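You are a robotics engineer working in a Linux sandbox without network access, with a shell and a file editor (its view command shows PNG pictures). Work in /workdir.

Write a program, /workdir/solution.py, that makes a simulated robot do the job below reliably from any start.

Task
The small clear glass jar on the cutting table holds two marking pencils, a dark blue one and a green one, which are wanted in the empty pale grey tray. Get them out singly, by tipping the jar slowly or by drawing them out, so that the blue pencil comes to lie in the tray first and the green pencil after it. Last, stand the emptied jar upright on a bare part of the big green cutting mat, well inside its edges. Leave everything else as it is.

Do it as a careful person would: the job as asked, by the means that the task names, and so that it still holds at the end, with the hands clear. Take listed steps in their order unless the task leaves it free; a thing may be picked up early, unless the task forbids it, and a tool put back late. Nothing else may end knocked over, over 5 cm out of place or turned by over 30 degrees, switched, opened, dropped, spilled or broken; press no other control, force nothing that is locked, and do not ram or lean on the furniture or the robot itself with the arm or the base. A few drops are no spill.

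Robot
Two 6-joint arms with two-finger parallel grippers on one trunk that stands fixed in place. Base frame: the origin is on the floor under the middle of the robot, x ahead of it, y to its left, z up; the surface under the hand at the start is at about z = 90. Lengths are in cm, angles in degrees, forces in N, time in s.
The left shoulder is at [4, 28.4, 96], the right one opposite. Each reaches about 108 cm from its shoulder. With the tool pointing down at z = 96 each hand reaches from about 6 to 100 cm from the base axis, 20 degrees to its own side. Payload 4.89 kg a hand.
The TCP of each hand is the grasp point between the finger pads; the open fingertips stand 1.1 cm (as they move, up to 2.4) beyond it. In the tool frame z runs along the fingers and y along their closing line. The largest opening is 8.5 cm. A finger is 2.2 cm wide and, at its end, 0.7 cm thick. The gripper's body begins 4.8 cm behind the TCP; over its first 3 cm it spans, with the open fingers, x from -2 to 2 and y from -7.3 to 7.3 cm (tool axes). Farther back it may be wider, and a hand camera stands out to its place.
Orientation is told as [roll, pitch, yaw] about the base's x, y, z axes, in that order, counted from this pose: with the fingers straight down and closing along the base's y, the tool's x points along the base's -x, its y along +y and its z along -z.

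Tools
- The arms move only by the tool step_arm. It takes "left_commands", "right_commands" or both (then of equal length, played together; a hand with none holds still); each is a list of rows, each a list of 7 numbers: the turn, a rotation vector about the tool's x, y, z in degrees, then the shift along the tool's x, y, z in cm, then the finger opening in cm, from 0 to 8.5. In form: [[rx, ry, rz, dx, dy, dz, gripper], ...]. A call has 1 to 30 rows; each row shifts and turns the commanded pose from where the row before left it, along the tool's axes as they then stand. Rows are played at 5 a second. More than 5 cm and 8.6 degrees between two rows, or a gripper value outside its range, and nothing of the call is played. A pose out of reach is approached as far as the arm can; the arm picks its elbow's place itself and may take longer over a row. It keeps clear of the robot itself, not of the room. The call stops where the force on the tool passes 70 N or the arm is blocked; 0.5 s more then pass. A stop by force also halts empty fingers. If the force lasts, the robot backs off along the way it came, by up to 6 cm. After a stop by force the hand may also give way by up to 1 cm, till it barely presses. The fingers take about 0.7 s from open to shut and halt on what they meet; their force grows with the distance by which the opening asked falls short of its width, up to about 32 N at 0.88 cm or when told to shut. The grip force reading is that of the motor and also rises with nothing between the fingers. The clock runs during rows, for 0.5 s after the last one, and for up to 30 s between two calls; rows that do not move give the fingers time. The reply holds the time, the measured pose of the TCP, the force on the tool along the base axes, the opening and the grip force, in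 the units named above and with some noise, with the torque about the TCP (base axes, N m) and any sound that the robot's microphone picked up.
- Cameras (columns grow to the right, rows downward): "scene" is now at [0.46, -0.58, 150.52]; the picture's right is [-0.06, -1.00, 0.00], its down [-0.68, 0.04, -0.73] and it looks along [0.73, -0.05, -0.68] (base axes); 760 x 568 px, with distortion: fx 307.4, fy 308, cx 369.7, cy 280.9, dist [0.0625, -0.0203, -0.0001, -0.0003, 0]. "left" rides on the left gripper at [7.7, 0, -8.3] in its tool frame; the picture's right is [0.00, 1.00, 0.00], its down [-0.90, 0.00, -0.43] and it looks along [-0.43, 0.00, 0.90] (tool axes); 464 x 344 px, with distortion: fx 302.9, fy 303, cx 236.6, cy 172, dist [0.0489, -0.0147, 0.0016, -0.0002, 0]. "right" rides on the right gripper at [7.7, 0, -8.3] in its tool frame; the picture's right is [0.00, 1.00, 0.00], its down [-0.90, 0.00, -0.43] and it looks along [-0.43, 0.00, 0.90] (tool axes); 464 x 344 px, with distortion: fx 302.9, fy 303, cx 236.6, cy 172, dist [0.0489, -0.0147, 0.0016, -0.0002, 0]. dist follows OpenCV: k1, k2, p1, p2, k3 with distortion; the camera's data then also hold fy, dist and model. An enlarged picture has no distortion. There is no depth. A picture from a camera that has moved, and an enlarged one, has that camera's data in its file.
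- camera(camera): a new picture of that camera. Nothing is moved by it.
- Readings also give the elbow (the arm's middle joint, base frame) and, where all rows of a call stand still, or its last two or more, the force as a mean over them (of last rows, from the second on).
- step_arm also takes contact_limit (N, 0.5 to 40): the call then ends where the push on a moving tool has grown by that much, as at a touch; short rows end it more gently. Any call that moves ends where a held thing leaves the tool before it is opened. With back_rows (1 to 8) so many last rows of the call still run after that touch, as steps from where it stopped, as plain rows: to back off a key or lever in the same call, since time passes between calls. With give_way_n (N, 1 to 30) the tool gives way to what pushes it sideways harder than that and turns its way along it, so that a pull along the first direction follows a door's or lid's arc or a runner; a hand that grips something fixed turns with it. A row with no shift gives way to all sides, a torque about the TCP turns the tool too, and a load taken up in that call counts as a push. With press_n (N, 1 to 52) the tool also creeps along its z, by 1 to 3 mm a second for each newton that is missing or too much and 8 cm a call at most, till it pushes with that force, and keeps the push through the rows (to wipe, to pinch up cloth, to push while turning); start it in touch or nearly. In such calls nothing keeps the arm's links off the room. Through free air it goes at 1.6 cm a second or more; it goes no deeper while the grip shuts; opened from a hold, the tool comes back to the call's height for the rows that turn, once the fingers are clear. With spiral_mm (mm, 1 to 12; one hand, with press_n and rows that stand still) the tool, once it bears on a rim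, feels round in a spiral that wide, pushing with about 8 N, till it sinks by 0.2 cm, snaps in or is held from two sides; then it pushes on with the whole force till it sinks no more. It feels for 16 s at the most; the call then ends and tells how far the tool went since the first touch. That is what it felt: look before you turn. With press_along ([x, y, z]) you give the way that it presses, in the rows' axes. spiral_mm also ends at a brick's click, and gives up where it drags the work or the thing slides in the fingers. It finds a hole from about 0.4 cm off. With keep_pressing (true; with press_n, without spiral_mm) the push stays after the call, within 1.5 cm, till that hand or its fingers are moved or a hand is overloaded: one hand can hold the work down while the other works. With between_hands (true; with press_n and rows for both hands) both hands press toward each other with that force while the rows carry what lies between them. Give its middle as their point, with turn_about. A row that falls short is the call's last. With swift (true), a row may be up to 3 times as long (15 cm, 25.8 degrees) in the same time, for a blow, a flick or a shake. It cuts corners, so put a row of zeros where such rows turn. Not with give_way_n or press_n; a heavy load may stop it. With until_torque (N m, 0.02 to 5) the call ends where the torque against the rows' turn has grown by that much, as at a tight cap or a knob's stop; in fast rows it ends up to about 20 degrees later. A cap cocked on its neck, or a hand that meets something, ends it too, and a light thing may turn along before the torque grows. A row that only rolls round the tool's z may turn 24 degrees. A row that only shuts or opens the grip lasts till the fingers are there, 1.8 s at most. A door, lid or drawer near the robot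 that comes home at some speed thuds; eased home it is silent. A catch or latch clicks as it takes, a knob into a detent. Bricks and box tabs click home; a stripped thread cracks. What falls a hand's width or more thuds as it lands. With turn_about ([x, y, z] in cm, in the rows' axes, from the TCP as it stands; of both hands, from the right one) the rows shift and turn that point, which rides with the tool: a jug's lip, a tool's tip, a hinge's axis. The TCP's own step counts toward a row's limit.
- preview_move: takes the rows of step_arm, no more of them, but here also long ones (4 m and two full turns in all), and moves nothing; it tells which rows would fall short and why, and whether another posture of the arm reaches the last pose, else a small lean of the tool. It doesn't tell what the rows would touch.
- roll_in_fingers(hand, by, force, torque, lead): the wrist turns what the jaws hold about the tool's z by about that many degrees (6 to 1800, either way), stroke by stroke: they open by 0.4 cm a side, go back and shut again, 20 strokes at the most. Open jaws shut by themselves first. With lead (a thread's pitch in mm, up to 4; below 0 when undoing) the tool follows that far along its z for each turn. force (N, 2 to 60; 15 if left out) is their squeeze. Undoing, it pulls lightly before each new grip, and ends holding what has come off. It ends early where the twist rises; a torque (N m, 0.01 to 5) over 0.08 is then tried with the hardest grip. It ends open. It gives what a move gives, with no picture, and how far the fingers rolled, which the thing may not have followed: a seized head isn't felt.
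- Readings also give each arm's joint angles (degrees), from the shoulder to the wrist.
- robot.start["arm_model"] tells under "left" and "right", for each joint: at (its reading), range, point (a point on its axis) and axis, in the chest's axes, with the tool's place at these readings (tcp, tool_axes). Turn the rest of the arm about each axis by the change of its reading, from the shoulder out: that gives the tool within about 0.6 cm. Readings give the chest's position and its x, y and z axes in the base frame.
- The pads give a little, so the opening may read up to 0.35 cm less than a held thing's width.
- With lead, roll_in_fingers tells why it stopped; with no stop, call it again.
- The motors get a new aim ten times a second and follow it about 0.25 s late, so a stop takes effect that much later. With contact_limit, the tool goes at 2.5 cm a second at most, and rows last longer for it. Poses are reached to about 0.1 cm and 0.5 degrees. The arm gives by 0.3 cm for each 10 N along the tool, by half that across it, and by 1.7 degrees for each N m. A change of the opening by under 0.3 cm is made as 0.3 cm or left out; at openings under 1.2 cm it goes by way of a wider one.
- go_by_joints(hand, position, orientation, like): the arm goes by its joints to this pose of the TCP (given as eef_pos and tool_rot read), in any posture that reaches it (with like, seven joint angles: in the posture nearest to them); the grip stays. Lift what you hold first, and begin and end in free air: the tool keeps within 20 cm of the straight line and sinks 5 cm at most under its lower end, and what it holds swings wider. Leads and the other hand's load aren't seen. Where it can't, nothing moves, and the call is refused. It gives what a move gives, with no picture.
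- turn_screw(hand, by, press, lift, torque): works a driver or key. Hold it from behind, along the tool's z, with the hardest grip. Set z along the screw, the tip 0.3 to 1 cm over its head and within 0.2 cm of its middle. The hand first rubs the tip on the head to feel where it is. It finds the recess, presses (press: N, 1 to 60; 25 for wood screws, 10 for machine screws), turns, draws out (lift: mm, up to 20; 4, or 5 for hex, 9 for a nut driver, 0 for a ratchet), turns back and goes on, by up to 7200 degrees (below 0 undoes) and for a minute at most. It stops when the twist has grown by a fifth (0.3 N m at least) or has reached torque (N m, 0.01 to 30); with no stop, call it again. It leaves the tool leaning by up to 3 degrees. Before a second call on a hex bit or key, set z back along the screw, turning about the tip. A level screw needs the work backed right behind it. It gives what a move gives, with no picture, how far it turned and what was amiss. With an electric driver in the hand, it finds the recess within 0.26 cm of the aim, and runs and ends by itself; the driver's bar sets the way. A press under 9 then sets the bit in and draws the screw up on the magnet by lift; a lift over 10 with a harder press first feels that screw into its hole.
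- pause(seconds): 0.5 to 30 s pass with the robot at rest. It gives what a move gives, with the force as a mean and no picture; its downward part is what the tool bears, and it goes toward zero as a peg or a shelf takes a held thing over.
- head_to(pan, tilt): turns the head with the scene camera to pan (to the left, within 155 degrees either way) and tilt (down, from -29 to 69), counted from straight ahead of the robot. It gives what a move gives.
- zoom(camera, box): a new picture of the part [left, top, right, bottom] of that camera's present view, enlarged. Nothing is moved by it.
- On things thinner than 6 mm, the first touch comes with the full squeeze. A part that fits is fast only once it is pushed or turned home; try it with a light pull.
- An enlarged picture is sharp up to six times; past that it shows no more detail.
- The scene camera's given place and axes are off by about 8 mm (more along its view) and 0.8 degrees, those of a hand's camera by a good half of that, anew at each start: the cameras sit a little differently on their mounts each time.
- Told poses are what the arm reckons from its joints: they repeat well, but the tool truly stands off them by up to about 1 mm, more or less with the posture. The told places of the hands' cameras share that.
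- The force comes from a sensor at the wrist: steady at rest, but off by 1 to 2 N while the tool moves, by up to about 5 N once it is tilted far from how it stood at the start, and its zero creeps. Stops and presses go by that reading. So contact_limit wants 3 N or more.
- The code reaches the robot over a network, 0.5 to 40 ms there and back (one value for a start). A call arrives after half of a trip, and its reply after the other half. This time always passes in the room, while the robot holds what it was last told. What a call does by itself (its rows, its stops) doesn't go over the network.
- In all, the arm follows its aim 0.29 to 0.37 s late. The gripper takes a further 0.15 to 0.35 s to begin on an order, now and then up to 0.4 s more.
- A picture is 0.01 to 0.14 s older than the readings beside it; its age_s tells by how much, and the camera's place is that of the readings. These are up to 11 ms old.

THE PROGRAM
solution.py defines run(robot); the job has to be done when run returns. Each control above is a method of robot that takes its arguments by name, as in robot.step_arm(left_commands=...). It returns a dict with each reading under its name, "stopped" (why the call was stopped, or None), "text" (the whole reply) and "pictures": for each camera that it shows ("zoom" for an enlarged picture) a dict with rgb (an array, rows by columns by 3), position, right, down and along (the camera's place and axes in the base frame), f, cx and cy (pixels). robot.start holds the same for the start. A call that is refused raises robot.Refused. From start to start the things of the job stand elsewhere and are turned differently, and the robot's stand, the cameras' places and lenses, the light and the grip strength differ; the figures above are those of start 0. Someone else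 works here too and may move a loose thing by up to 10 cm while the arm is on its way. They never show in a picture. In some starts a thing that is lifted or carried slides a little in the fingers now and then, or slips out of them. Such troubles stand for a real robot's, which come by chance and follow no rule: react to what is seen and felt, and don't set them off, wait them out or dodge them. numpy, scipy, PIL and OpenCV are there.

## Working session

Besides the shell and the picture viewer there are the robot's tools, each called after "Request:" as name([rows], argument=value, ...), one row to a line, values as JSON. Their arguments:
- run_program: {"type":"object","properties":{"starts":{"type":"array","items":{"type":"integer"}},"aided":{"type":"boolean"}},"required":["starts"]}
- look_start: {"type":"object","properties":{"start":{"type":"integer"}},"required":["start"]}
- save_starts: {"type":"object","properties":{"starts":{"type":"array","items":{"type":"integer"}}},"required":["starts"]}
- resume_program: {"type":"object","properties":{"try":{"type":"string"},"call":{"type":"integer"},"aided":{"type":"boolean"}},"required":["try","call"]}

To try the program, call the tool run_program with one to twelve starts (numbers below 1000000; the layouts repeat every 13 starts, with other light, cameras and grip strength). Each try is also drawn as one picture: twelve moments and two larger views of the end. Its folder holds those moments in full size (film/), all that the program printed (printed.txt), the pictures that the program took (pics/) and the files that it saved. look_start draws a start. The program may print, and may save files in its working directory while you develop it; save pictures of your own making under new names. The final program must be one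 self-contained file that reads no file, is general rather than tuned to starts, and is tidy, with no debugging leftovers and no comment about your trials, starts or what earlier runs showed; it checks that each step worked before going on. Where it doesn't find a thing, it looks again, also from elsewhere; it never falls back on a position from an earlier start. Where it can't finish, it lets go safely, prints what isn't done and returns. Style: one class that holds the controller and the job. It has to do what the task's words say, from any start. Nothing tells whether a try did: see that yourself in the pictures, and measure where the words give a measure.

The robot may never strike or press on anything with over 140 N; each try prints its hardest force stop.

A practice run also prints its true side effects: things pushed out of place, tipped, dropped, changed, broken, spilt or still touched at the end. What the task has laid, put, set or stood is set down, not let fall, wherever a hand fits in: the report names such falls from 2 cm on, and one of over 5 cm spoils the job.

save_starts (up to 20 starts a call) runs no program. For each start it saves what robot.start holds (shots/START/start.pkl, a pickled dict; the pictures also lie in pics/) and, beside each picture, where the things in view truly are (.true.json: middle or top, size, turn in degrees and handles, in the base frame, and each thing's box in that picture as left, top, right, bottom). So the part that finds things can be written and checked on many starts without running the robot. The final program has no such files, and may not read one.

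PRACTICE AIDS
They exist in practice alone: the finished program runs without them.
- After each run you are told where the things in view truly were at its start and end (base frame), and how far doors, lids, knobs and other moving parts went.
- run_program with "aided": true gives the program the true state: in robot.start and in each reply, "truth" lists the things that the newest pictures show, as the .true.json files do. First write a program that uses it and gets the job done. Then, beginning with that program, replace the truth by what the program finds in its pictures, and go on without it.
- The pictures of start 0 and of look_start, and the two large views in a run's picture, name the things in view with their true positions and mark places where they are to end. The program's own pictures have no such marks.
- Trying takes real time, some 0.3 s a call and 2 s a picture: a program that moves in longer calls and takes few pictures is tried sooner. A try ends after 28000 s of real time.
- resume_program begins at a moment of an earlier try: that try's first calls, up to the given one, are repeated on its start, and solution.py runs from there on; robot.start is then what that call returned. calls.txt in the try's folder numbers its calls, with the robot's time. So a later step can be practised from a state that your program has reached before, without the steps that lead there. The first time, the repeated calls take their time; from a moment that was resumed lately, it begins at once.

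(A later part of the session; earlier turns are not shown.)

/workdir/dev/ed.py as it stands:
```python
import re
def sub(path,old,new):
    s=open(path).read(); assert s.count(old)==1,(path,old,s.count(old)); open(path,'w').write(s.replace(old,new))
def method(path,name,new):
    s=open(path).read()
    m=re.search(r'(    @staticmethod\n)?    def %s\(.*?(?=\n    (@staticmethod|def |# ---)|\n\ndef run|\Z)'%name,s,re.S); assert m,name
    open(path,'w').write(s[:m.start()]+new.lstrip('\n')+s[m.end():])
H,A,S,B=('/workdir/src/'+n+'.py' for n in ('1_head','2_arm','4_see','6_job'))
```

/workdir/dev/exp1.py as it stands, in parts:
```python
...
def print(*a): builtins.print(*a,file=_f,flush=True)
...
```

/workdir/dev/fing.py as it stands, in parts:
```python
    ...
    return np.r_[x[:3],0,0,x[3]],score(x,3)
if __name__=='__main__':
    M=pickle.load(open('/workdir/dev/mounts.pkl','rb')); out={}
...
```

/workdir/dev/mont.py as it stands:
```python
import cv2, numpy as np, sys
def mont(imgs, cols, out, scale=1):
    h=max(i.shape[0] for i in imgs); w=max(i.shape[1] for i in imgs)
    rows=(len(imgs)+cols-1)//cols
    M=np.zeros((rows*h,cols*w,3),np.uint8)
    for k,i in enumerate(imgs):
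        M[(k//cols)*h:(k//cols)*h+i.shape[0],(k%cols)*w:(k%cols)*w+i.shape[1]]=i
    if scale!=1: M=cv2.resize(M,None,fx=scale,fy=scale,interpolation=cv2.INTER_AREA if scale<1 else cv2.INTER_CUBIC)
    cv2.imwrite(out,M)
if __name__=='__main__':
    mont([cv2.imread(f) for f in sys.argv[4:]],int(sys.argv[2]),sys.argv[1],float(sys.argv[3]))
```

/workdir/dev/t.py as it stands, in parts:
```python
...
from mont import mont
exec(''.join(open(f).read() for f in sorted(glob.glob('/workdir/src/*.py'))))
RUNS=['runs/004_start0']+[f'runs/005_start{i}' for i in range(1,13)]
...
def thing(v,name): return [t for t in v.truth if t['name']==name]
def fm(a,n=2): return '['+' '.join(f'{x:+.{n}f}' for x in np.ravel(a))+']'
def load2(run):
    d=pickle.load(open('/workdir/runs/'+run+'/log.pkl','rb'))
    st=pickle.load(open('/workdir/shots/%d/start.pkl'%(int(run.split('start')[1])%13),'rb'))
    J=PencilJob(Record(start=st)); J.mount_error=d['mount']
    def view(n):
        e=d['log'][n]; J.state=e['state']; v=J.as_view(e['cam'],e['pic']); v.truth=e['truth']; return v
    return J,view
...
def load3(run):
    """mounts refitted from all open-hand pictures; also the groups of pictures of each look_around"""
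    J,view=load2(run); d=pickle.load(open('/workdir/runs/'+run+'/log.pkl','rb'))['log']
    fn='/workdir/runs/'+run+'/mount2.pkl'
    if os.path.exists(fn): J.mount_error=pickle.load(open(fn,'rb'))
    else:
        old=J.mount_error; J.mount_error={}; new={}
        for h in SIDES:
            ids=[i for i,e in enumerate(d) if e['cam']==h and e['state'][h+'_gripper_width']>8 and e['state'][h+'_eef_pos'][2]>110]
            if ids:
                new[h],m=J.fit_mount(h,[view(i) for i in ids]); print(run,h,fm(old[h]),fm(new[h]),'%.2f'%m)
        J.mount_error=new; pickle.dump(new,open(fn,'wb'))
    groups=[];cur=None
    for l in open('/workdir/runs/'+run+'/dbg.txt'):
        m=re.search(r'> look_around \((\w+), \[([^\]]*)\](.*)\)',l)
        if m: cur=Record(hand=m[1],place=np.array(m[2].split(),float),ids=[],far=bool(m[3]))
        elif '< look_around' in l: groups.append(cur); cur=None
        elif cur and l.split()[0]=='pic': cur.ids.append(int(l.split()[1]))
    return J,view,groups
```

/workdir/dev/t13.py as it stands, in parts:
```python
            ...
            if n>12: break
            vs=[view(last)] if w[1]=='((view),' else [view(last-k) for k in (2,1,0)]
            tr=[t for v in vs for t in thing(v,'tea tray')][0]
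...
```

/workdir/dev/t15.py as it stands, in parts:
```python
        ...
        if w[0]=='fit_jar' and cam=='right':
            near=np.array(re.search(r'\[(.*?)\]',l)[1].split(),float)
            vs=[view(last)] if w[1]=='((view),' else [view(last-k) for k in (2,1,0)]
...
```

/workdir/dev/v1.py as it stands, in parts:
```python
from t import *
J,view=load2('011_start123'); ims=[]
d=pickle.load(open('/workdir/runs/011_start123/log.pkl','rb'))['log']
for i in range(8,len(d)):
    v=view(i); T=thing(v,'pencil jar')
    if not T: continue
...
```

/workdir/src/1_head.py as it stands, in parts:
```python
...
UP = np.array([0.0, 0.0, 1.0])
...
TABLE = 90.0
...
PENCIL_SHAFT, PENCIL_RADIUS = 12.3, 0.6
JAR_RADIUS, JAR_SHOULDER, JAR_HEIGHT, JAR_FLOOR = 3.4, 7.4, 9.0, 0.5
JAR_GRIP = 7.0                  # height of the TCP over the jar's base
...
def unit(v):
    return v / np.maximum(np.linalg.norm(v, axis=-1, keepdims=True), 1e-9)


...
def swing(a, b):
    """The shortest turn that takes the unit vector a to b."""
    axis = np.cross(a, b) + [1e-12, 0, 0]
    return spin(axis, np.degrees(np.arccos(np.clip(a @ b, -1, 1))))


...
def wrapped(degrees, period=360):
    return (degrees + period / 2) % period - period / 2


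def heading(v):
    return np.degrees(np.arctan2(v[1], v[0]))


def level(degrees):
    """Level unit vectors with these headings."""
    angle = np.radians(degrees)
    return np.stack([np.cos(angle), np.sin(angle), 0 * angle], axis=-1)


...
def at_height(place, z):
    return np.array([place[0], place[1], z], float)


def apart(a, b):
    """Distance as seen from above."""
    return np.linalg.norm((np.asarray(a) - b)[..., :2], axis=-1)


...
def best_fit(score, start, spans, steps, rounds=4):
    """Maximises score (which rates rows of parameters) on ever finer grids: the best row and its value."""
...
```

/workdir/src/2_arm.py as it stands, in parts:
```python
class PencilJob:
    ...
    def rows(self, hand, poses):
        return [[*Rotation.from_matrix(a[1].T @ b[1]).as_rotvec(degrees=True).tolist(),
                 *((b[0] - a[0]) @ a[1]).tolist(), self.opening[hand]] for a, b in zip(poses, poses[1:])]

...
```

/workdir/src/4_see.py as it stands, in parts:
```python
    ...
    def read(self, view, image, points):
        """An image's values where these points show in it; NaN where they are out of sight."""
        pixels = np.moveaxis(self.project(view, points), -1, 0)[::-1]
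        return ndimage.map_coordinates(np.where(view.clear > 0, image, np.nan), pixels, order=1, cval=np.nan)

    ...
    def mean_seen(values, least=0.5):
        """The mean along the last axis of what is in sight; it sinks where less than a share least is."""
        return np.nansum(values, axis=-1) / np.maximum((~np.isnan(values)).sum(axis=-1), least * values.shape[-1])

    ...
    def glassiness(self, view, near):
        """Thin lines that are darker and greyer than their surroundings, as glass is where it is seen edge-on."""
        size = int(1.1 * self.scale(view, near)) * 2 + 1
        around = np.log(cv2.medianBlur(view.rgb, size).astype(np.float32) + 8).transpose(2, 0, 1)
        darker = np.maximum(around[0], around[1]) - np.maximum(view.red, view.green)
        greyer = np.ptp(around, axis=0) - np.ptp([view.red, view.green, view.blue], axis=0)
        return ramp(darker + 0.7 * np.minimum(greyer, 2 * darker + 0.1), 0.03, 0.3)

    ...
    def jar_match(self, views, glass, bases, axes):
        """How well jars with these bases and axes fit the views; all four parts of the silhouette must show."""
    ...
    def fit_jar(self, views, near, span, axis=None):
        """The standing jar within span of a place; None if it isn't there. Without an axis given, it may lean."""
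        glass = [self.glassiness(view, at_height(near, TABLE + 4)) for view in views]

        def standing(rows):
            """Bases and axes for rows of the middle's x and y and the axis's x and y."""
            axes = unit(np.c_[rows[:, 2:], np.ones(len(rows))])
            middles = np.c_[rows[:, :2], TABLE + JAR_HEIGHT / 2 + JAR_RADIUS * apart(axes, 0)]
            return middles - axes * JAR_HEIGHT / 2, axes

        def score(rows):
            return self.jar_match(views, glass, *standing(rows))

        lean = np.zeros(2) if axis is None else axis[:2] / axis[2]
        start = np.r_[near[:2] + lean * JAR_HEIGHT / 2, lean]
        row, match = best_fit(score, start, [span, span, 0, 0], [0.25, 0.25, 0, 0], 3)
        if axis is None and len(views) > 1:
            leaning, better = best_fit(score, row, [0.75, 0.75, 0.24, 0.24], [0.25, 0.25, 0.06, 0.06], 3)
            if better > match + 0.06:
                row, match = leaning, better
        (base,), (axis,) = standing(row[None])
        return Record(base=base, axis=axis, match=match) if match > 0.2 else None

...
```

View /workdir/dev/a.png

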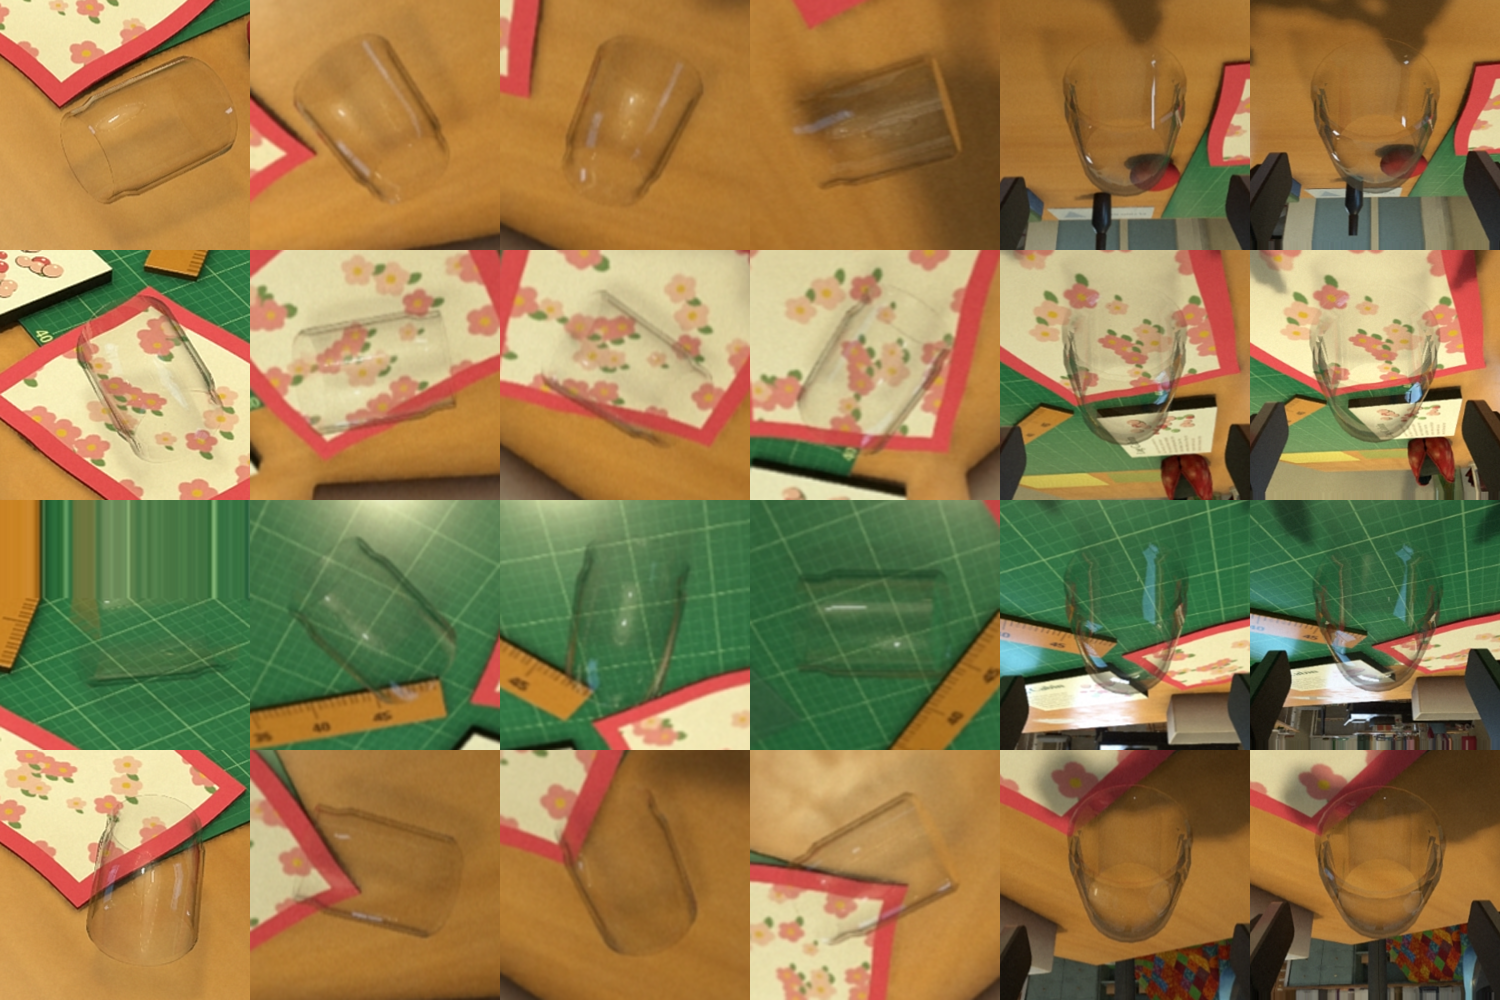

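```bash
cd /workdir/dev; export OMP_NUM_THREADS=1 OPENBLAS_NUM_THREADS=1; cat > t16.py <<'EOF'
from t import *
def flanks(bases, axes, inset, viewpoint):
    offset = viewpoint - bases
    aside = offset - (offset * axes).sum(axis=1, keepdims=True) * axes + 1e-6
    cosine = np.minimum(JAR_RADIUS / np.linalg.norm(aside, axis=1, keepdims=True), 1)
    heights = np.linspace(0.6, JAR_HEIGHT - 0.2, 20)[:, None]
    radii = np.interp(heights, [7.2, 7.9], [JAR_RADIUS, NECK]) - inset
    toward, across = cosine * unit(aside), np.sqrt(1 - cosine ** 2) * np.cross(axes, unit(aside))
    return np.concatenate([bases[:, None] + heights * axes[:, None] + radii * (toward + side * across)[:, None] for side in (1, -1)], axis=1)
NECK=3.05
def fallen(J,views,near,span):
    glass = [J.glassiness(view, at_height(near, TABLE + 4)) for view in views]
    J.jar_outline=flanks
    def lying(rows):
        axes=level(rows[:,2]); return np.c_[rows[:,:2],TABLE+JAR_RADIUS+rows[:,3]]-axes*4.5,axes
    sc=lambda r:J.jar_match(views,glass,*lying(r))
    row,m=best_fit(sc,[near[0],near[1],0,0.15],[span,span,90,0],[0.5,0.5,7.5,0],1)
    fits=[best_fit(sc,row+[0,0,k,0],[1.2,1.2,6,0.3],[0.2,0.2,3,0.3],2) for k in (0,180)]
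    del J.jar_outline
    return fits
if __name__=='__main__':
  J,view=load2('011_start123')
  for NECK in (2.9,3.05,3.2):
    for k,yaw in ((8,120),(14,200),(20,280),(26,350)):
        vs=[view(k+i) for i in (1,2,3)]; c=np.array(thing(vs[0],'pencil jar')[0]['centre'])
        t0=time.time(); f=fallen(J,vs,c+[2,-3,0],8)
        print(NECK,k,[(fm(r[:2]-c[:2],1),round(wrapped(r[2]-yaw)),round(float(m),2)) for r,m in f],round(time.time()-t0,1),'standing',getattr(J.fit_jar(vs,c,12),'match',0))
        if NECK==3.05:
            t0=time.time(); f=fallen(J,[view(k)],c+[2,-3,0],12)
            print('   head',[(fm(r[:2]-c[:2],1),round(wrapped(r[2]-yaw)),round(float(m),2)) for r,m in f],round(time.time()-t0,1))
  NECK=3.05
  for run in ('010_start123','010_start128','009_start118','009_start120'):
    J,view=load2(run); L=open('/workdir/runs/'+run+'/dbg.txt').read().split('\n'); cur=[];gs=[]
    for l in L:
        w=l.split()
        if w[:2]==['>','look_around']: cur=[]; pl=np.array(re.search(r'\[(.*?)\]',l)[1].replace(',',' ').split(),float) if '[' in l else np.array([68,-3.]); far='44' in l.split(']')[-1]
        if w[:1]==['pic']: cur.append(int(w[1]))
        if w[:2]==['<','look_around'] and not far: gs.append((pl,list(cur)))
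    print(run,[round(float(max(m for r,m in fallen(J,[view(i) for i in ids],pl,8))),2) for pl,ids in gs[:9]])
EOF
timeout 580 python3 t16.py
```

```text
2.9 8 [('[-0.1 -0.1]', 176, 0.35), ('[-0.1 +0.0]', 0, 0.46)] 1.2 standing 0
2.9 14 [('[+1.4 +0.5]', 180, 0.64), ('[+0.1 +0.0]', 1, 0.75)] 1.1 standing 0
2.9 20 [('[+0.0 -0.3]', 0, 0.77), ('[-0.3 +1.4]', -180, 0.62)] 1.3 standing 0
2.9 26 [('[-0.2 -0.2]', 1, 0.71), ('[-1.5 +0.0]', -179, 0.65)] 1.1 standing 0.24709021565362724
3.05 8 [('[+0.3 -0.7]', -177, 0.39), ('[+0.1 -0.3]', 0, 0.52)] 1.1 standing 0
   head [('[+0.6 -2.9]', -180, 0.76), ('[+0.0 -2.1]', 2, 0.86)] 0.8
3.05 14 [('[+1.1 +0.3]', -179, 0.68), ('[+0.1 +0.1]', 1, 0.76)] 1.1 standing 0
   head [('[+0.7 -0.9]', 176, 0.83), ('[+0.5 -1.8]', -2, 0.8)] 0.8
3.05 20 [('[+0.0 -0.1]', 0, 0.77), ('[-0.2 +1.2]', -180, 0.65)] 1.1 standing 0
   head [('[-2.1 +3.3]', 62, 0.33), ('[-2.4 +3.3]', -122, 0.34)] 0.7
3.05 26 [('[-0.3 -0.2]', 1, 0.73), ('[-1.3 +0.0]', -179, 0.68)] 1.1 standing 0.24709021565362724
   head [('[+8.1 +7.5]', 55, 0.63), ('[+8.9 +8.7]', -128, 0.63)] 0.8
3.2 8 [('[-0.3 +0.2]', -180, 0.42), ('[+0.1 -0.4]', 0, 0.51)] 1.1 standing 0
3.2 14 [('[+0.6 +0.2]', 180, 0.72), ('[+0.4 +0.2]', 1, 0.76)] 1.1 standing 0
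3.2 20 [('[+0.0 -0.1]', 0, 0.73), ('[-0.2 +0.9]', -180, 0.65)] 1.1 standing 0
3.2 26 [('[-0.3 -0.2]', 1, 0.71), ('[-1.1 +0.0]', -179, 0.67)] 1.1 standing 0.24709021565362724
010_start123 [0.23, 0.16, 0.22, 0.22, 0.21, 0.46, 0.32, 0.12, 0.22]
010_start128 [0.15, 0.23, 0.22, 0.43, 0.16, 0.37, 0.28, 0.25, 0.24]
009_start118 [0.37, 0.24, 0.21, 0.25, 0.25, 0.2, 0.5, 0.17, 0.14]
009_start120 [0.25, 0.22, 0.22, 0.28, 0.19, 0.3, 0.28, 0.14, 0.21]
```

```bash
cd /workdir/dev; export OMP_NUM_THREADS=1 OPENBLAS_NUM_THREADS=1; cat > e29.py <<'EOF'
from ed import *
method(S,'jar_match','''
    @staticmethod
    def jar_flanks(bases, axes, inset, viewpoint):
        """Points along the two sides of jars, from the base to the narrower neck; a lying jar shows little else."""
        offset = viewpoint - bases
        aside = offset - (offset * axes).sum(axis=1, keepdims=True) * axes + 1e-6
        cosine = np.minimum(JAR_RADIUS / np.linalg.norm(aside, axis=1, keepdims=True), 1)
        toward, across = cosine * unit(aside), np.sqrt(1 - cosine ** 2) * np.cross(axes, unit(aside))
        heights = np.linspace(0.6, JAR_HEIGHT - 0.2, 20)[:, None]
        radii = np.interp(heights, [JAR_SHOULDER - 0.2, JAR_SHOULDER + 0.5], [JAR_RADIUS, JAR_NECK]) - inset
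        spine = bases[:, None] + heights * axes[:, None]
        return np.concatenate([spine + radii * (toward + side * across)[:, None] for side in (1, -1)], axis=1)

    def jar_match(self, views, glass, bases, axes):
        """How well jars with these bases and axes fit the views; all four parts of the silhouette must show."""
        outline, total = self.jar_outline if axes[0, 2] > 0.7 else self.jar_flanks, 0
        for view, lines in zip(views, glass):
            outside, edge, band = (self.read(view, lines, outline(bases, axes, inset, view.place))
                                   for inset in (-0.3, 0.1, 0.25))
            parts = self.mean_seen(np.clip(2.5 * ((edge + band) / 2 - outside), -1, 1).reshape(-1, 4, 10))
            total += np.sqrt(np.maximum(parts, 0)).mean(axis=1)
        return (total / len(views)) ** 2
''')
method(S,'fit_jar','''
    def fit_jar(self, views, near, span, axis=UP):
        """The jar with this axis, or nearly if several views tell so, within span of a place; None if it isn't there."""
        glass = [self.glassiness(view, at_height(near, TABLE + 4)) for view in views]

        def resting(rows):
            """Bases and axes for rows of the middle's x and y and two leans from the given axis."""
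            axes = unit(np.c_[rows[:, 2:], np.ones(len(rows))]) @ swing(UP, axis).T
            heights = TABLE + JAR_HEIGHT / 2 * np.abs(axes[:, 2]) + JAR_RADIUS * apart(axes, 0)
            return np.c_[rows[:, :2], heights] - axes * JAR_HEIGHT / 2, axes

        def score(rows):
            return self.jar_match(views, glass, *resting(rows))

        x, y = near[:2] + axis[:2] * JAR_HEIGHT / 2
        row, match = best_fit(score, [x, y, 0, 0], [span, span, 0, 0], [0.25, 0.25, 0, 0], 3)
        if len(views) > 1:
            leaning, better = best_fit(score, row, [0.75, 0.75, 0.24, 0.24], [0.25, 0.25, 0.06, 0.06], 3)
            if better > match + 0.06:
                row, match = leaning, better
        (base,), (direction,) = resting(row[None])
        return Record(base=base, axis=direction, match=match) if match > 0.2 else None

    def fit_fallen_jar(self, views, near):
        """The jar lying on its side near a place; None if it isn't there."""
        fits = [self.fit_jar(views, near, 10, level(yaw)) for yaw in range(0, 360, 10)]
        return max((jar for jar in fits if jar and jar.match > 0.45), key=lambda jar: jar.match, default=None)
''')
sub(H,"JAR_RADIUS, JAR_SHOULDER, JAR_HEIGHT, JAR_FLOOR = 3.4, 7.4, 9.0, 0.5","JAR_RADIUS, JAR_NECK, JAR_SHOULDER, JAR_HEIGHT = 3.4, 3.0, 7.4, 9.0")
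EOF
python3 e29.py; grep -n JAR_FLOOR ../src/*; cat > t17.py <<'EOF'
from t import *
J,view=load2('011_start123')
for k,yaw in ((8,120),(14,200),(20,280),(26,350)):
    vs=[view(k+i) for i in (1,2,3)]; c=np.array(thing(vs[0],'pencil jar')[0]['centre'])
    t0=time.time(); r=J.fit_fallen_jar(vs,c+[2,-3,0])
    print(k,fm(r.base+4.5*r.axis-c),round(wrapped(heading(r.axis)-yaw)),fm(r.axis[2]),fm(r.match),round(time.time()-t0))
    for i in (4,5):
        q=J.fit_jar([view(k+i)],r.base,1.5,r.axis); d=q.base+4.5*q.axis-c
        print('    near along %.2f across %.2f match %.2f'%(d@r.axis,d@np.cross(UP,r.axis),q.match))
EOF
timeout 550 python3 t17.py
```

```text
Traceback (most recent call last):
  File "/workdir/dev/t17.py", line 6, in <module>
    print(k,fm(r.base+4.5*r.axis-c),round(wrapped(heading(r.axis)-yaw)),fm(r.axis[2]),fm(r.match),round(time.time()-t0))
               ^^^^^^
AttributeError: 'NoneType' object has no attribute 'base'
```

```bash
cd /workdir/dev; export OMP_NUM_THREADS=1 OPENBLAS_NUM_THREADS=1; sed -i 's/jar.match > 0.45/jar.match > 0.38/' ../src/4_see.py; timeout 550 python3 t17.py
```

```text
Traceback (most recent call last):
  File "/workdir/dev/t17.py", line 6, in <module>
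    print(k,fm(r.base+4.5*r.axis-c),round(wrapped(heading(r.axis)-yaw)),fm(r.axis[2]),fm(r.match),round(time.time()-t0))
               ^^^^^^
AttributeError: 'NoneType' object has no attribute 'base'
```

```bash
cd /workdir/dev; export OMP_NUM_THREADS=1 OPENBLAS_NUM_THREADS=1; cat > t18.py <<'EOF'
from t import *
J,view=load2('011_start123')
vs=[view(8+i) for i in (1,2,3)]; c=np.array(thing(vs[0],'pencil jar')[0]['centre']); a=level(120)
glass=[J.glassiness(v,at_height(c,94)) for v in vs]
for dz in (-0.2,0,0.2,0.4):
    print(dz,[fm(J.jar_match([v],[g],(c-4.5*a+dz*UP)[None],a[None])) for v,g in zip(vs,glass)])
print(J.fit_jar(vs,c-4.5*a,2,a), J.fit_jar(vs,c+[2,-3,0],10,a), swing(UP,a)@UP)
EOF
python3 t18.py
```

```text
-0.2 ['[+0.61]', '[+0.48]', '[+0.32]']
0 ['[+0.44]', '[+0.47]', '[+0.22]']
0.2 ['[+0.22]', '[+0.43]', '[+0.08]']
0.4 ['[+0.14]', '[+0.37]', '[+0.02]']
namespace(base=array([ 48.475     , -16.23461432,  93.4       ]), axis=array([-5.00000000e-01,  8.66025404e-01, -3.33066907e-16]), match=np.float64(0.3305862645344169)) namespace(base=array([ 48.475 , -16.2125,  93.4   ]), axis=array([-5.00000000e-01,  8.66025404e-01, -3.33066907e-16]), match=np.float64(0.3309034585432843)) [-5.00000000e-01  8.66025404e-01 -3.33066907e-16]
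```

```bash
cd /workdir/dev; export OMP_NUM_THREADS=1 OPENBLAS_NUM_THREADS=1; cat > e30.py <<'EOF'
from ed import *
method(S,'fit_jar','''
    def fit_jar(self, views, near, span, axis=UP):
        """The jar with this axis (or nearly, if several views tell so) within span of a place; None if there is none."""
        glass = [self.glassiness(view, at_height(near, TABLE + 4)) for view in views]

        def resting(rows):
            """Bases and axes for rows of the middle's x and y, a rise over the table and two leans from the axis."""
            axes = unit(np.c_[rows[:, 3:], np.ones(len(rows))]) @ swing(UP, axis).T
            heights = TABLE + JAR_HEIGHT / 2 * np.abs(axes[:, 2]) + JAR_RADIUS * apart(axes, 0)
            return rows[:, :3] + heights[:, None] * UP - axes * JAR_HEIGHT / 2, axes

        def score(rows):
            return self.jar_match(views, glass, *resting(rows)) - 0.4 * apart(rows[:, 3:], 0)

        x, y = near[:2] + axis[:2] * JAR_HEIGHT / 2
        row, match = best_fit(score, [x, y, 0, 0, 0], [span, span, 0, 0, 0], [0.25, 0.25, 0, 0, 0], 3)
        if len(views) > 1:
            row, match = best_fit(score, row, [0.5, 0.5, 0.3, 0.24, 0.24], [0.25, 0.25, 0.3, 0.08, 0.08], 3)
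        (base,), (direction,) = resting(row[None])
        return Record(base=base, axis=direction, match=match) if match > 0.2 else None
''')
sub(S,'jar.match > 0.38','jar.match > 0.42')
EOF
python3 e30.py; timeout 550 python3 t17.py
```

```text
8 [+0.06 -0.29 -0.42] 0 [-0.00] [+0.51] 22
    near along 0.63 across -0.08 match 0.93
    near along 1.28 across 0.05 match 0.95
14 [+0.08 -0.04 -0.17] 0 [-0.00] [+0.76] 20
    near along 1.65 across 0.04 match 0.68
    near along 1.57 across -0.20 match 0.28
20 [+0.03 -0.31 -0.12] 0 [-0.00] [+0.77] 22
    near along 1.52 across 0.02 match 0.48
    near along 0.49 across -0.05 match 0.43
26 [-0.26 -0.22 -0.03] 1 [+0.00] [+0.72] 19
    near along 0.93 across -0.33 match 0.98
    near along 0.87 across -0.34 match 1.00
```

```bash
cd /workdir/dev; export OMP_NUM_THREADS=1 OPENBLAS_NUM_THREADS=1; cat > t15.py <<'EOF'
from t import *
exec(''.join(open(f).read() for f in sorted(glob.glob('/workdir/src/*.py'))).replace('if match > 0.2 else None','if match > -1 else None'),sys.modules['t'].__dict__)
res={}
for run in sorted(glob.glob('/workdir/runs/009_start1[12]*')+glob.glob('/workdir/runs/010_*')):
    run=os.path.basename(run); J,view=load2(run); last=None; axis=UP; n=0
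    for l in open('/workdir/runs/'+run+'/dbg.txt'):
        w=l.split()
        if w[0]=='pic': last=int(w[1]); cam=w[2]
        if w[0]=='fit_jar' and cam!='scene' and '3.40)' not in l:
            near=np.array(re.search(r'\[(.*?)\]',l)[1].split(),float)
            vs=[view(last)] if w[1]=='((view),' else [view(last-k) for k in (2,1,0)]
            T=[x for v in vs for x in thing(v,'pencil jar')]
            if not T: continue
            T=T[-1]
            if len(vs)==3:
                r=J.fit_jar(vs,near,12); axis=r.axis; e=apart(r.base+4.5*r.axis,np.array(T['centre']))
                res.setdefault(('three',e<1),[]).append((round(r.match,2),round(e,2),run[-3:],last,round(np.degrees(np.arccos(r.axis[2]))),T['tilt'],round(r.base[2]+4.5*r.axis[2]-T['centre'][2],2)))
                if n==0: n=1; r=J.fit_jar(vs,near+[9,-9,0],6); res.setdefault(('off',False),[]).append((round(r.match,2),0,run[-3:]))
for k,v in sorted(res.items()):
    v=[tuple(float(x) if isinstance(x,np.floating) else x for x in r) for r in v]
    v.sort(reverse=not k[1]); print(k,len(v),v[:6],'err',fm(np.percentile([x[1] for x in v],[50,90,100])))
    if k==('three',True): print('  leaning',[x[4:6] for x in v if x[4]>1 or x[5]],'dz',fm(np.percentile([x[6] for x in v],[0,10,50,90,100])))
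EOF
timeout 570 python3 t15.py
```

```text
('off', False) 23 [(0.24, 0, '115'), (0.22, 0, '133'), (0.22, 0, '120'), (0.21, 0, '129'), (0.2, 0, '122'), (0.2, 0, '117')] err [+0.00 +0.00 +0.00]
('three', np.True_) 78 [(0.33, 0.35, '128', 54, 10, 10, -0.18), (0.41, 0.08, '129', 7, 1, 0, -0.08), (0.41, 0.4, '128', 58, 10, 10, 0.18), (0.42, 0.06, '132', 7, 0, 0, -0.08), (0.42, 0.27, '128', 68, 9, 10, 0.28), (0.42, 0.43, '131', 44, 4, 0, -0.47)] err [+0.19 +0.35 +0.54]
  leaning [(10, 10), (10, 10), (9, 10), (4, 0), (5, 0), (10, 10), (2, 0), (2, 0), (9, 10), (2, 0), (3, 0), (2, 0), (3, 0), (3, 0), (4, 0), (3, 0), (3, 0), (3, 0), (3, 0), (4, 0), (3, 0), (2, 0), (2, 0), (3, 0), (3, 0), (3, 0), (4, 0), (3, 0), (3, 0), (3, 0), (3, 0), (4, 0), (2, 0), (3, 0), (3, 0), (2, 0), (2, 0), (2, 0), (3, 0), (2, 0), (3, 0), (2, 0)] dz [-0.83 -0.52 -0.11 +0.36 +0.83]
```

```bash
cd /workdir; wc -l src/*; cat src/1_head.py src/2_arm.py
```

```text
  118 src/1_head.py
  220 src/2_arm.py
  361 src/4_see.py
  308 src/6_job.py
 1007 total
"""Draws two marking pencils out of a glass jar, lays them in a tray (blue, then green) and stands
the empty jar on a bare part of the cutting mat.

Things are found by fitting their shapes to calibrated pictures, and each is looked at again just
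before the hand closes on it or goes into it. Lengths are in cm and angles in degrees, in the base
frame. A pose is a pair (place of the TCP, matrix whose columns are the tool's axes).
"""
from types import SimpleNamespace as Record

import cv2
import numpy as np
from scipy import ndimage
from scipy.spatial.transform import Rotation

UP = np.array([0.0, 0.0, 1.0])
TOOL_DOWN = np.diag([-1.0, 1.0, -1.0])
SIDES = {"left": 1, "right": -1}
CAMERA_ON_TOOL = np.array([7.7, 0.0, -8.3])
CAMERA_VIEW = np.array([-0.43, 0.0, 0.903])
OPEN, AJAR = 8.5, 2.5           # finger openings for the jar and for a pencil
TOUCH = 4.0                     # N
ATTEMPTS = 8

TABLE = 90.0
SAFE_HEIGHT = TABLE + 22.0      # from here up the hand clears what stands on the table
CARRY_HEIGHT = TABLE + 28.0     # and from here up a hanging pencil does
PENCIL_SHAFT, PENCIL_RADIUS = 12.3, 0.6
JAR_RADIUS, JAR_NECK, JAR_SHOULDER, JAR_HEIGHT = 3.4, 3.0, 7.4, 9.0
JAR_GRIP = 7.0                  # height of the TCP over the jar's base
TRAY_HALF = np.array([16.5, 7.5])
TRAY_HEIGHT, TRAY_WALL = 6.0, 0.35
MAT_TOP = TABLE + 0.3


def unit(v):
    return v / np.maximum(np.linalg.norm(v, axis=-1, keepdims=True), 1e-9)


def spin(axis, degrees):
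    return Rotation.from_rotvec(degrees * unit(np.asarray(axis, float)), degrees=True).as_matrix()


def angle_about(a, b, axis):
    """The turn about a unit axis that takes a toward b."""
    return np.degrees(np.arctan2(np.cross(a, b) @ axis, a @ b - (a @ axis) * (b @ axis)))


def swing(a, b):
    """The shortest turn that takes the unit vector a to b."""
    axis = np.cross(a, b) + [1e-12, 0, 0]
    return spin(axis, np.degrees(np.arccos(np.clip(a @ b, -1, 1))))


def turn_between(a, b):
    return np.degrees(Rotation.from_matrix(a.T @ b).magnitude())


def wrapped(degrees, period=360):
    return (degrees + period / 2) % period - period / 2


def heading(v):
    return np.degrees(np.arctan2(v[1], v[0]))


def level(degrees):
    """Level unit vectors with these headings."""
    angle = np.radians(degrees)
    return np.stack([np.cos(angle), np.sin(angle), 0 * angle], axis=-1)


def facing(yaw, tilt=0.0):
    """Tool axes with the fingers raised from straight down by tilt, toward the heading yaw."""
    return Rotation.from_euler("yz", [-tilt, yaw], degrees=True).as_matrix() @ TOOL_DOWN


def at_height(place, z):
    return np.array([place[0], place[1], z], float)


def apart(a, b):
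    """Distance as seen from above."""
    return np.linalg.norm((np.asarray(a) - b)[..., :2], axis=-1)


def lattice(*axes):
    return np.stack(np.meshgrid(*axes, indexing="ij"), axis=-1)


def ramp(value, low, high):
    return np.clip((value - low) / (high - low), 0.0, 1.0)


def disc(radius):
    return cv2.getStructuringElement(cv2.MORPH_ELLIPSE, (2 * round(radius) + 1,) * 2)


def best_fit(score, start, spans, steps, rounds=4):
    """Maximises score (which rates rows of parameters) on ever finer grids: the best row and its value."""
    best, spans, steps = np.array(start, float), np.array(spans, float), np.array(steps, float)
    for _ in range(rounds):
        counts = np.round(spans / np.maximum(steps, 1e-9))
        trials = best + lattice(*[np.arange(-n, n + 1) for n in counts]).reshape(-1, len(best)) * steps
        values = np.concatenate([score(trials[i:i + 2000]) for i in range(0, len(trials), 2000)])
        best, spans, steps = trials[values.argmax()], steps, steps / 2
    return best, values.max()


CELL = 0.5
GRID = lattice(np.arange(10, 135, CELL), np.arange(-75, 75, CELL), [MAT_TOP])[:, :, 0]     # the table, for maps
PATCHES = lattice([50.0, 90.0], [0.0, 40.0, -40.0], [TABLE]).reshape(-1, 3)               # places to search


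def cell_of(places):
    cells = np.round((places[..., :2] - GRID[0, 0, :2]) / CELL).astype(int)
    return tuple(cells.clip(0, np.array(GRID.shape[:2]) - 1).T)


class PencilJob:
    """The controller of both arms and the job done with them."""

    def __init__(self, robot):
        self.robot = robot
        self.state = robot.start
        self.arms = {hand: self.read_arm(hand) for hand in SIDES}
        self.opening = dict.fromkeys(SIDES, OPEN)
        self.mount_error = {}
        self.random = np.random.default_rng(0)
        self.tray = self.jar = None
        self.pencils = {}       # by colour, as last seen
        self.taken_at = {}      # by hand, the pose in which it took what it holds

    # ---------------------------------------------------------------- the arms

    def read_arm(self, hand):
        """The six moving joints of an arm at the start, in the base frame."""
        model, moving = self.state["arm_model"][hand], [0, 1, 3, 4, 5, 6]
        axes, origin = np.array(self.state["chest axes"]), np.array(self.state["chest position"])
        at, limits, point, axis = (np.array(model[key])[moving] for key in ("at", "range", "point", "axis"))
        return Record(at=at, limits=limits, point=point @ axes + origin, axis=axis @ axes,
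                      tcp=model["tcp"] @ axes + origin, tool=(model["tool_axes"] @ axes).T)

    def joint_angles(self, hand, pose):
        """The elbow-up posture for a pose; None if it is out of reach or too near the trunk or the table."""
        arm, (place, tool) = self.arms[hand], pose
        base, normal, tool_z = arm.point[0], arm.axis[1], arm.tool[:, 2]
        hand_length = (arm.tcp - arm.point[4]) @ tool_z
        first_wrist = arm.tcp - hand_length * tool_z
        aside = (first_wrist - base) @ normal
        reach = place - hand_length * tool[:, 2] - base
        if apart(reach, 0) < abs(aside) + 5:
            return None
        pan = heading(reach) - np.degrees(np.arcsin(aside / apart(reach, 0))) - heading(np.cross(normal, UP))
        back = spin(UP, -pan)
        wrist, tool = base + back @ reach, back @ tool
        fifth = unit(np.cross(normal, tool[:, 2])) * np.sign(np.cross(normal, tool_z) @ arm.axis[4])
        knuckle = wrist - fifth * ((first_wrist - arm.point[4]) @ arm.axis[4])
        links = np.array([arm.point[2] - arm.point[1], arm.point[3] - arm.point[2], knuckle - arm.point[1]])
        upper, fore, span = links - np.outer(links @ normal, normal)
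        a, b, c = np.linalg.norm([upper, fore, span], axis=1)
        cosine = (a * a + c * c - b * b) / (2 * a * c)
        x, y, z = ((np.array([arm.point[1] + span, knuckle, wrist]) - base) @ back + base).T
        if abs(cosine) > 0.99 or np.hypot(x / 22, y / 60).min() < 1 or z.min() < TABLE + 17:
            return None
        raised = spin(normal, -np.degrees(np.arccos(cosine))) @ span * a / c
        pitches = [angle_about(upper, raised, normal), angle_about(fore, span - raised, normal),
                   angle_about(arm.axis[4], fifth, normal)]
        turned = spin(normal, pitches[2])
        bend = angle_about(turned @ tool_z, tool[:, 2], fifth)
        turned = spin(fifth, bend) @ turned
        roll = angle_about(turned @ arm.tool[:, 0], tool[:, 0], turned @ arm.axis[5])
        angles = arm.at + [pan * arm.axis[0][2], pitches[0], pitches[1] - pitches[0],
                           (pitches[2] - pitches[1]) * np.sign(arm.axis[3] @ normal), bend, roll]
        middle, half = arm.limits.mean(axis=1), np.ptp(arm.limits, axis=1) / 2
        offsets = wrapped(angles - middle)
        return middle + offsets if (np.abs(offsets) < half - 3).all() else None

    def effort(self, hand, pose):
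        """The largest turn of a joint from the present posture to that for a pose; infinite if there is none."""
        angles = self.joint_angles(hand, pose)
        return np.inf if angles is None else np.abs(angles - np.delete(self.state[hand + "_joint angles"], 2)).max()

    def pose(self, hand):
        turn = Rotation.from_euler("xyz", self.state[hand + "_tool_rot"], degrees=True)
        return np.array(self.state[hand + "_eef_pos"]), turn.as_matrix() @ TOOL_DOWN

    def width(self, hand):
        return self.state[hand + "_gripper_width"]

    def leg(self, hand, start, goal, step):
        """Poses that ease from start to goal, rolling whichever way the wrist allows; None if it can't."""
        leans = [Rotation.from_matrix(swing(-UP, tool[:, 2])) for _, tool in (start, goal)]
        rolls = [heading(-lean.inv().apply(tool[:, 0])) for lean, (_, tool) in zip(leans, (start, goal))]
        first, last = (lean.as_rotvec(degrees=True) for lean in leans)
        short = wrapped(rolls[1] - rolls[0])
        for roll in (short, short - np.copysign(360, short)):
            rows = max(np.linalg.norm(goal[0] - start[0]) / step, (np.linalg.norm(last - first) + abs(roll)) / 8)
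            shares = 0.5 - 0.5 * np.cos(np.linspace(0, np.pi, int(1.6 * rows) + 2))[1:]
            poses = [(start[0] + share * (goal[0] - start[0]),
                      Rotation.from_rotvec(first + share * (last - first), degrees=True).as_matrix()
                      @ facing(rolls[0] + share * roll)) for share in shares]
            angles = [self.joint_angles(hand, pose) for pose in poses]
            if all(a is not None for a in angles) and (np.abs(np.diff(angles, axis=0)) < 45).all():
                return poses
        return None

    def route(self, hand, goals, step=4.5):
        """The poses from the present one through these goals; None if a leg can't be made."""
        poses = [self.pose(hand)]
        for goal in goals:
            leg = self.leg(hand, poses[-1], goal, step)
            if leg is None:
                return None
            poses += leg
        return poses

    def rows(self, hand, poses):
        return [[*Rotation.from_matrix(a[1].T @ b[1]).as_rotvec(degrees=True).tolist(),
                 *((b[0] - a[0]) @ a[1]).tolist(), self.opening[hand]] for a, b in zip(poses, poses[1:])]

    def in_reach(self, hand, goals):
        """Whether the arm can go through these poses, by its geometry and by the robot's own preview."""
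        poses = all(self.joint_angles(hand, goal) is not None for goal in goals) and self.route(hand, goals)
        if not poses:
            return False
        sample = [poses[i] for i in np.linspace(0, len(poses) - 1, min(len(poses), 31)).astype(int)]
        try:
            return "fall short" not in self.robot.preview_move(**{hand + "_commands": self.rows(hand, sample)})["text"]
        except self.robot.Refused:
            return False

    def move(self, hand, *goals, step=4.5, **stops):
        """Goes through these poses, at most step cm a row. True if the hand got to the last one."""
        poses = self.route(hand, goals, step)
        if poses is None:
            return False
        rows = self.rows(hand, poses + poses[-1:])
        for first in range(0, len(rows), 30):
            self.state = self.robot.step_arm(**{hand + "_commands": rows[first:first + 30]}, **stops)
            if self.state["stopped"]:
                if hand in self.taken_at:
                    self.state = self.robot.pause(seconds=1.0)      # jaws that have lost their load need time to shut
                return False
        place, tool = self.pose(hand)
        return np.linalg.norm(place - goals[-1][0]) < 0.6 and turn_between(tool, goals[-1][1]) < 3

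    def rise(self, hand):
        """Goes straight up to a safe height; far out, where the arm can't, the last part slants inward."""
        place, tool = self.pose(hand)
        if place[2] > SAFE_HEIGHT - 1:
            return True
        top, clear = at_height(place, SAFE_HEIGHT), at_height(place, max(place[2], TABLE + 14))
        for way in ([top], *([clear, top - inward * level(heading(place))] for inward in (4, 8, 12))):
            goals = [(point, tool) for point in way]
            if self.route(hand, goals):
                return self.move(hand, *goals, step=2.5)
        return False

    def travel(self, hand, plans, step=4.5):
        """Picks the first plan (a list of poses) that is in reach and goes over everything to its first pose.

        Returns that plan; None if there is none, or if the hand didn't get there."""
        midway = np.array([55.0, 20.0 * SIDES[hand], TABLE + 35]), facing(0)
        if self.rise(hand):
            for plan in plans:
                for detour in ([], [midway]):
                    if self.in_reach(hand, detour + plan):
                        return plan if self.move(hand, *detour, plan[0], step=step) else None
        return None

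    def park(self, hand):
        """Takes a hand aside, out of the head camera's view and the other arm's way."""
        goal = np.array([36.0, 55.0 * SIDES[hand], TABLE + 35]), facing(0)
        if apart(self.pose(hand)[0], goal[0]) > 1 and not self.travel(hand, [[goal]]):
            raise RuntimeError(f"the {hand} hand can't get out of the way")

    def jaws(self, hand, opening):
        if opening != self.opening[hand]:
            self.opening[hand] = opening
            self.state = self.robot.step_arm(**{hand + "_commands": [[0, 0, 0, 0, 0, 0, opening]] * 2})

    def grip(self, hand, width):
        """Shuts the jaws. True if they hold something of this width; otherwise they open again."""
        opening = self.opening[hand]
        self.jaws(hand, 0.0)
        if abs(self.width(hand) - width) > 0.5:
            self.jaws(hand, opening)
            return False
        self.taken_at[hand] = self.pose(hand)
        return True

    def holds(self, hand):
        return hand in self.taken_at and self.width(hand) > 0.5

    def lower(self, hand, goal):
        """Goes straight on to a pose, ending at a touch. Returns how far short of it the hand ended."""
        place = self.pose(hand)[0]
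        near = goal[0] + unit(place - goal[0]) * min(2.0, np.linalg.norm(place - goal[0]))
        if self.move(hand, (near, goal[1]), step=1.0, contact_limit=TOUCH):
            self.move(hand, goal, step=0.3, contact_limit=TOUCH)
        return np.linalg.norm(self.pose(hand)[0] - goal[0])

    def release(self, hand):
        if self.taken_at.pop(hand, None):
            self.jaws(hand, OPEN if self.width(hand) > AJAR else AJAR - 0.3)
        self.rise(hand)

    def let_go(self, hand):
        """Sets what a hand still holds back where it was taken, and takes the hand clear."""
        if self.holds(hand):
            place, tool = self.taken_at[hand]
            above = at_height(place, CARRY_HEIGHT), tool
            if apart(self.pose(hand)[0], place) > 1 and not self.travel(hand, [[above]], step=3):
                place, tool = at_height(self.pose(hand)[0], TABLE), self.pose(hand)[1]
            self.lower(hand, (place, tool))
        self.release(hand)

    @staticmethod
    def hand_boxes(opening):
        """Low and high corners of boxes round one half (y > 0) of the hand, from the fingertip back."""
        pad = opening / 2
        tip = np.sqrt(5.75 ** 2 - (pad - 0.55) ** 2) - 3.35
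        return np.array([[(-1.1, pad, tip - 1.3), (1.1, pad + 0.75, tip)],
                         [(-1.1, pad, tip - 3.8), (1.1, pad + 1.3, tip - 1.3)],
                         [(-1.4, pad, tip - 5.8), (1.4, pad + 3.3, tip - 3.8)],
                         [(-1.4, pad, tip - 7.3), (1.4, min(pad + 4.2, 7.4), tip - 5.8)],
                         [(-2.0, 0, -7.8), (2.0, min(pad + 5.5, 7.4), -4.8)],
                         [(-4.0, 0, -24.0), (4.0, 7.0, -7.8)],
                         [(0, 0, -11.5), (10.0, 2.3, -6.0)]])

    def clearance(self, pose, opening, balls):
        """The least gap between balls (rows of centre and radius) and the hand with the room between its jaws."""
        local = (balls[:, :3] - pose[0]) @ pose[1]
        boxes = self.hand_boxes(opening)
        boxes[:, 0, 1] = -boxes[:, 1, 1]
        gaps = np.maximum(boxes[:, None, 0] - local, local - boxes[:, None, 1]).max(axis=-1)
        return (gaps - balls[:, 3]).min()
```

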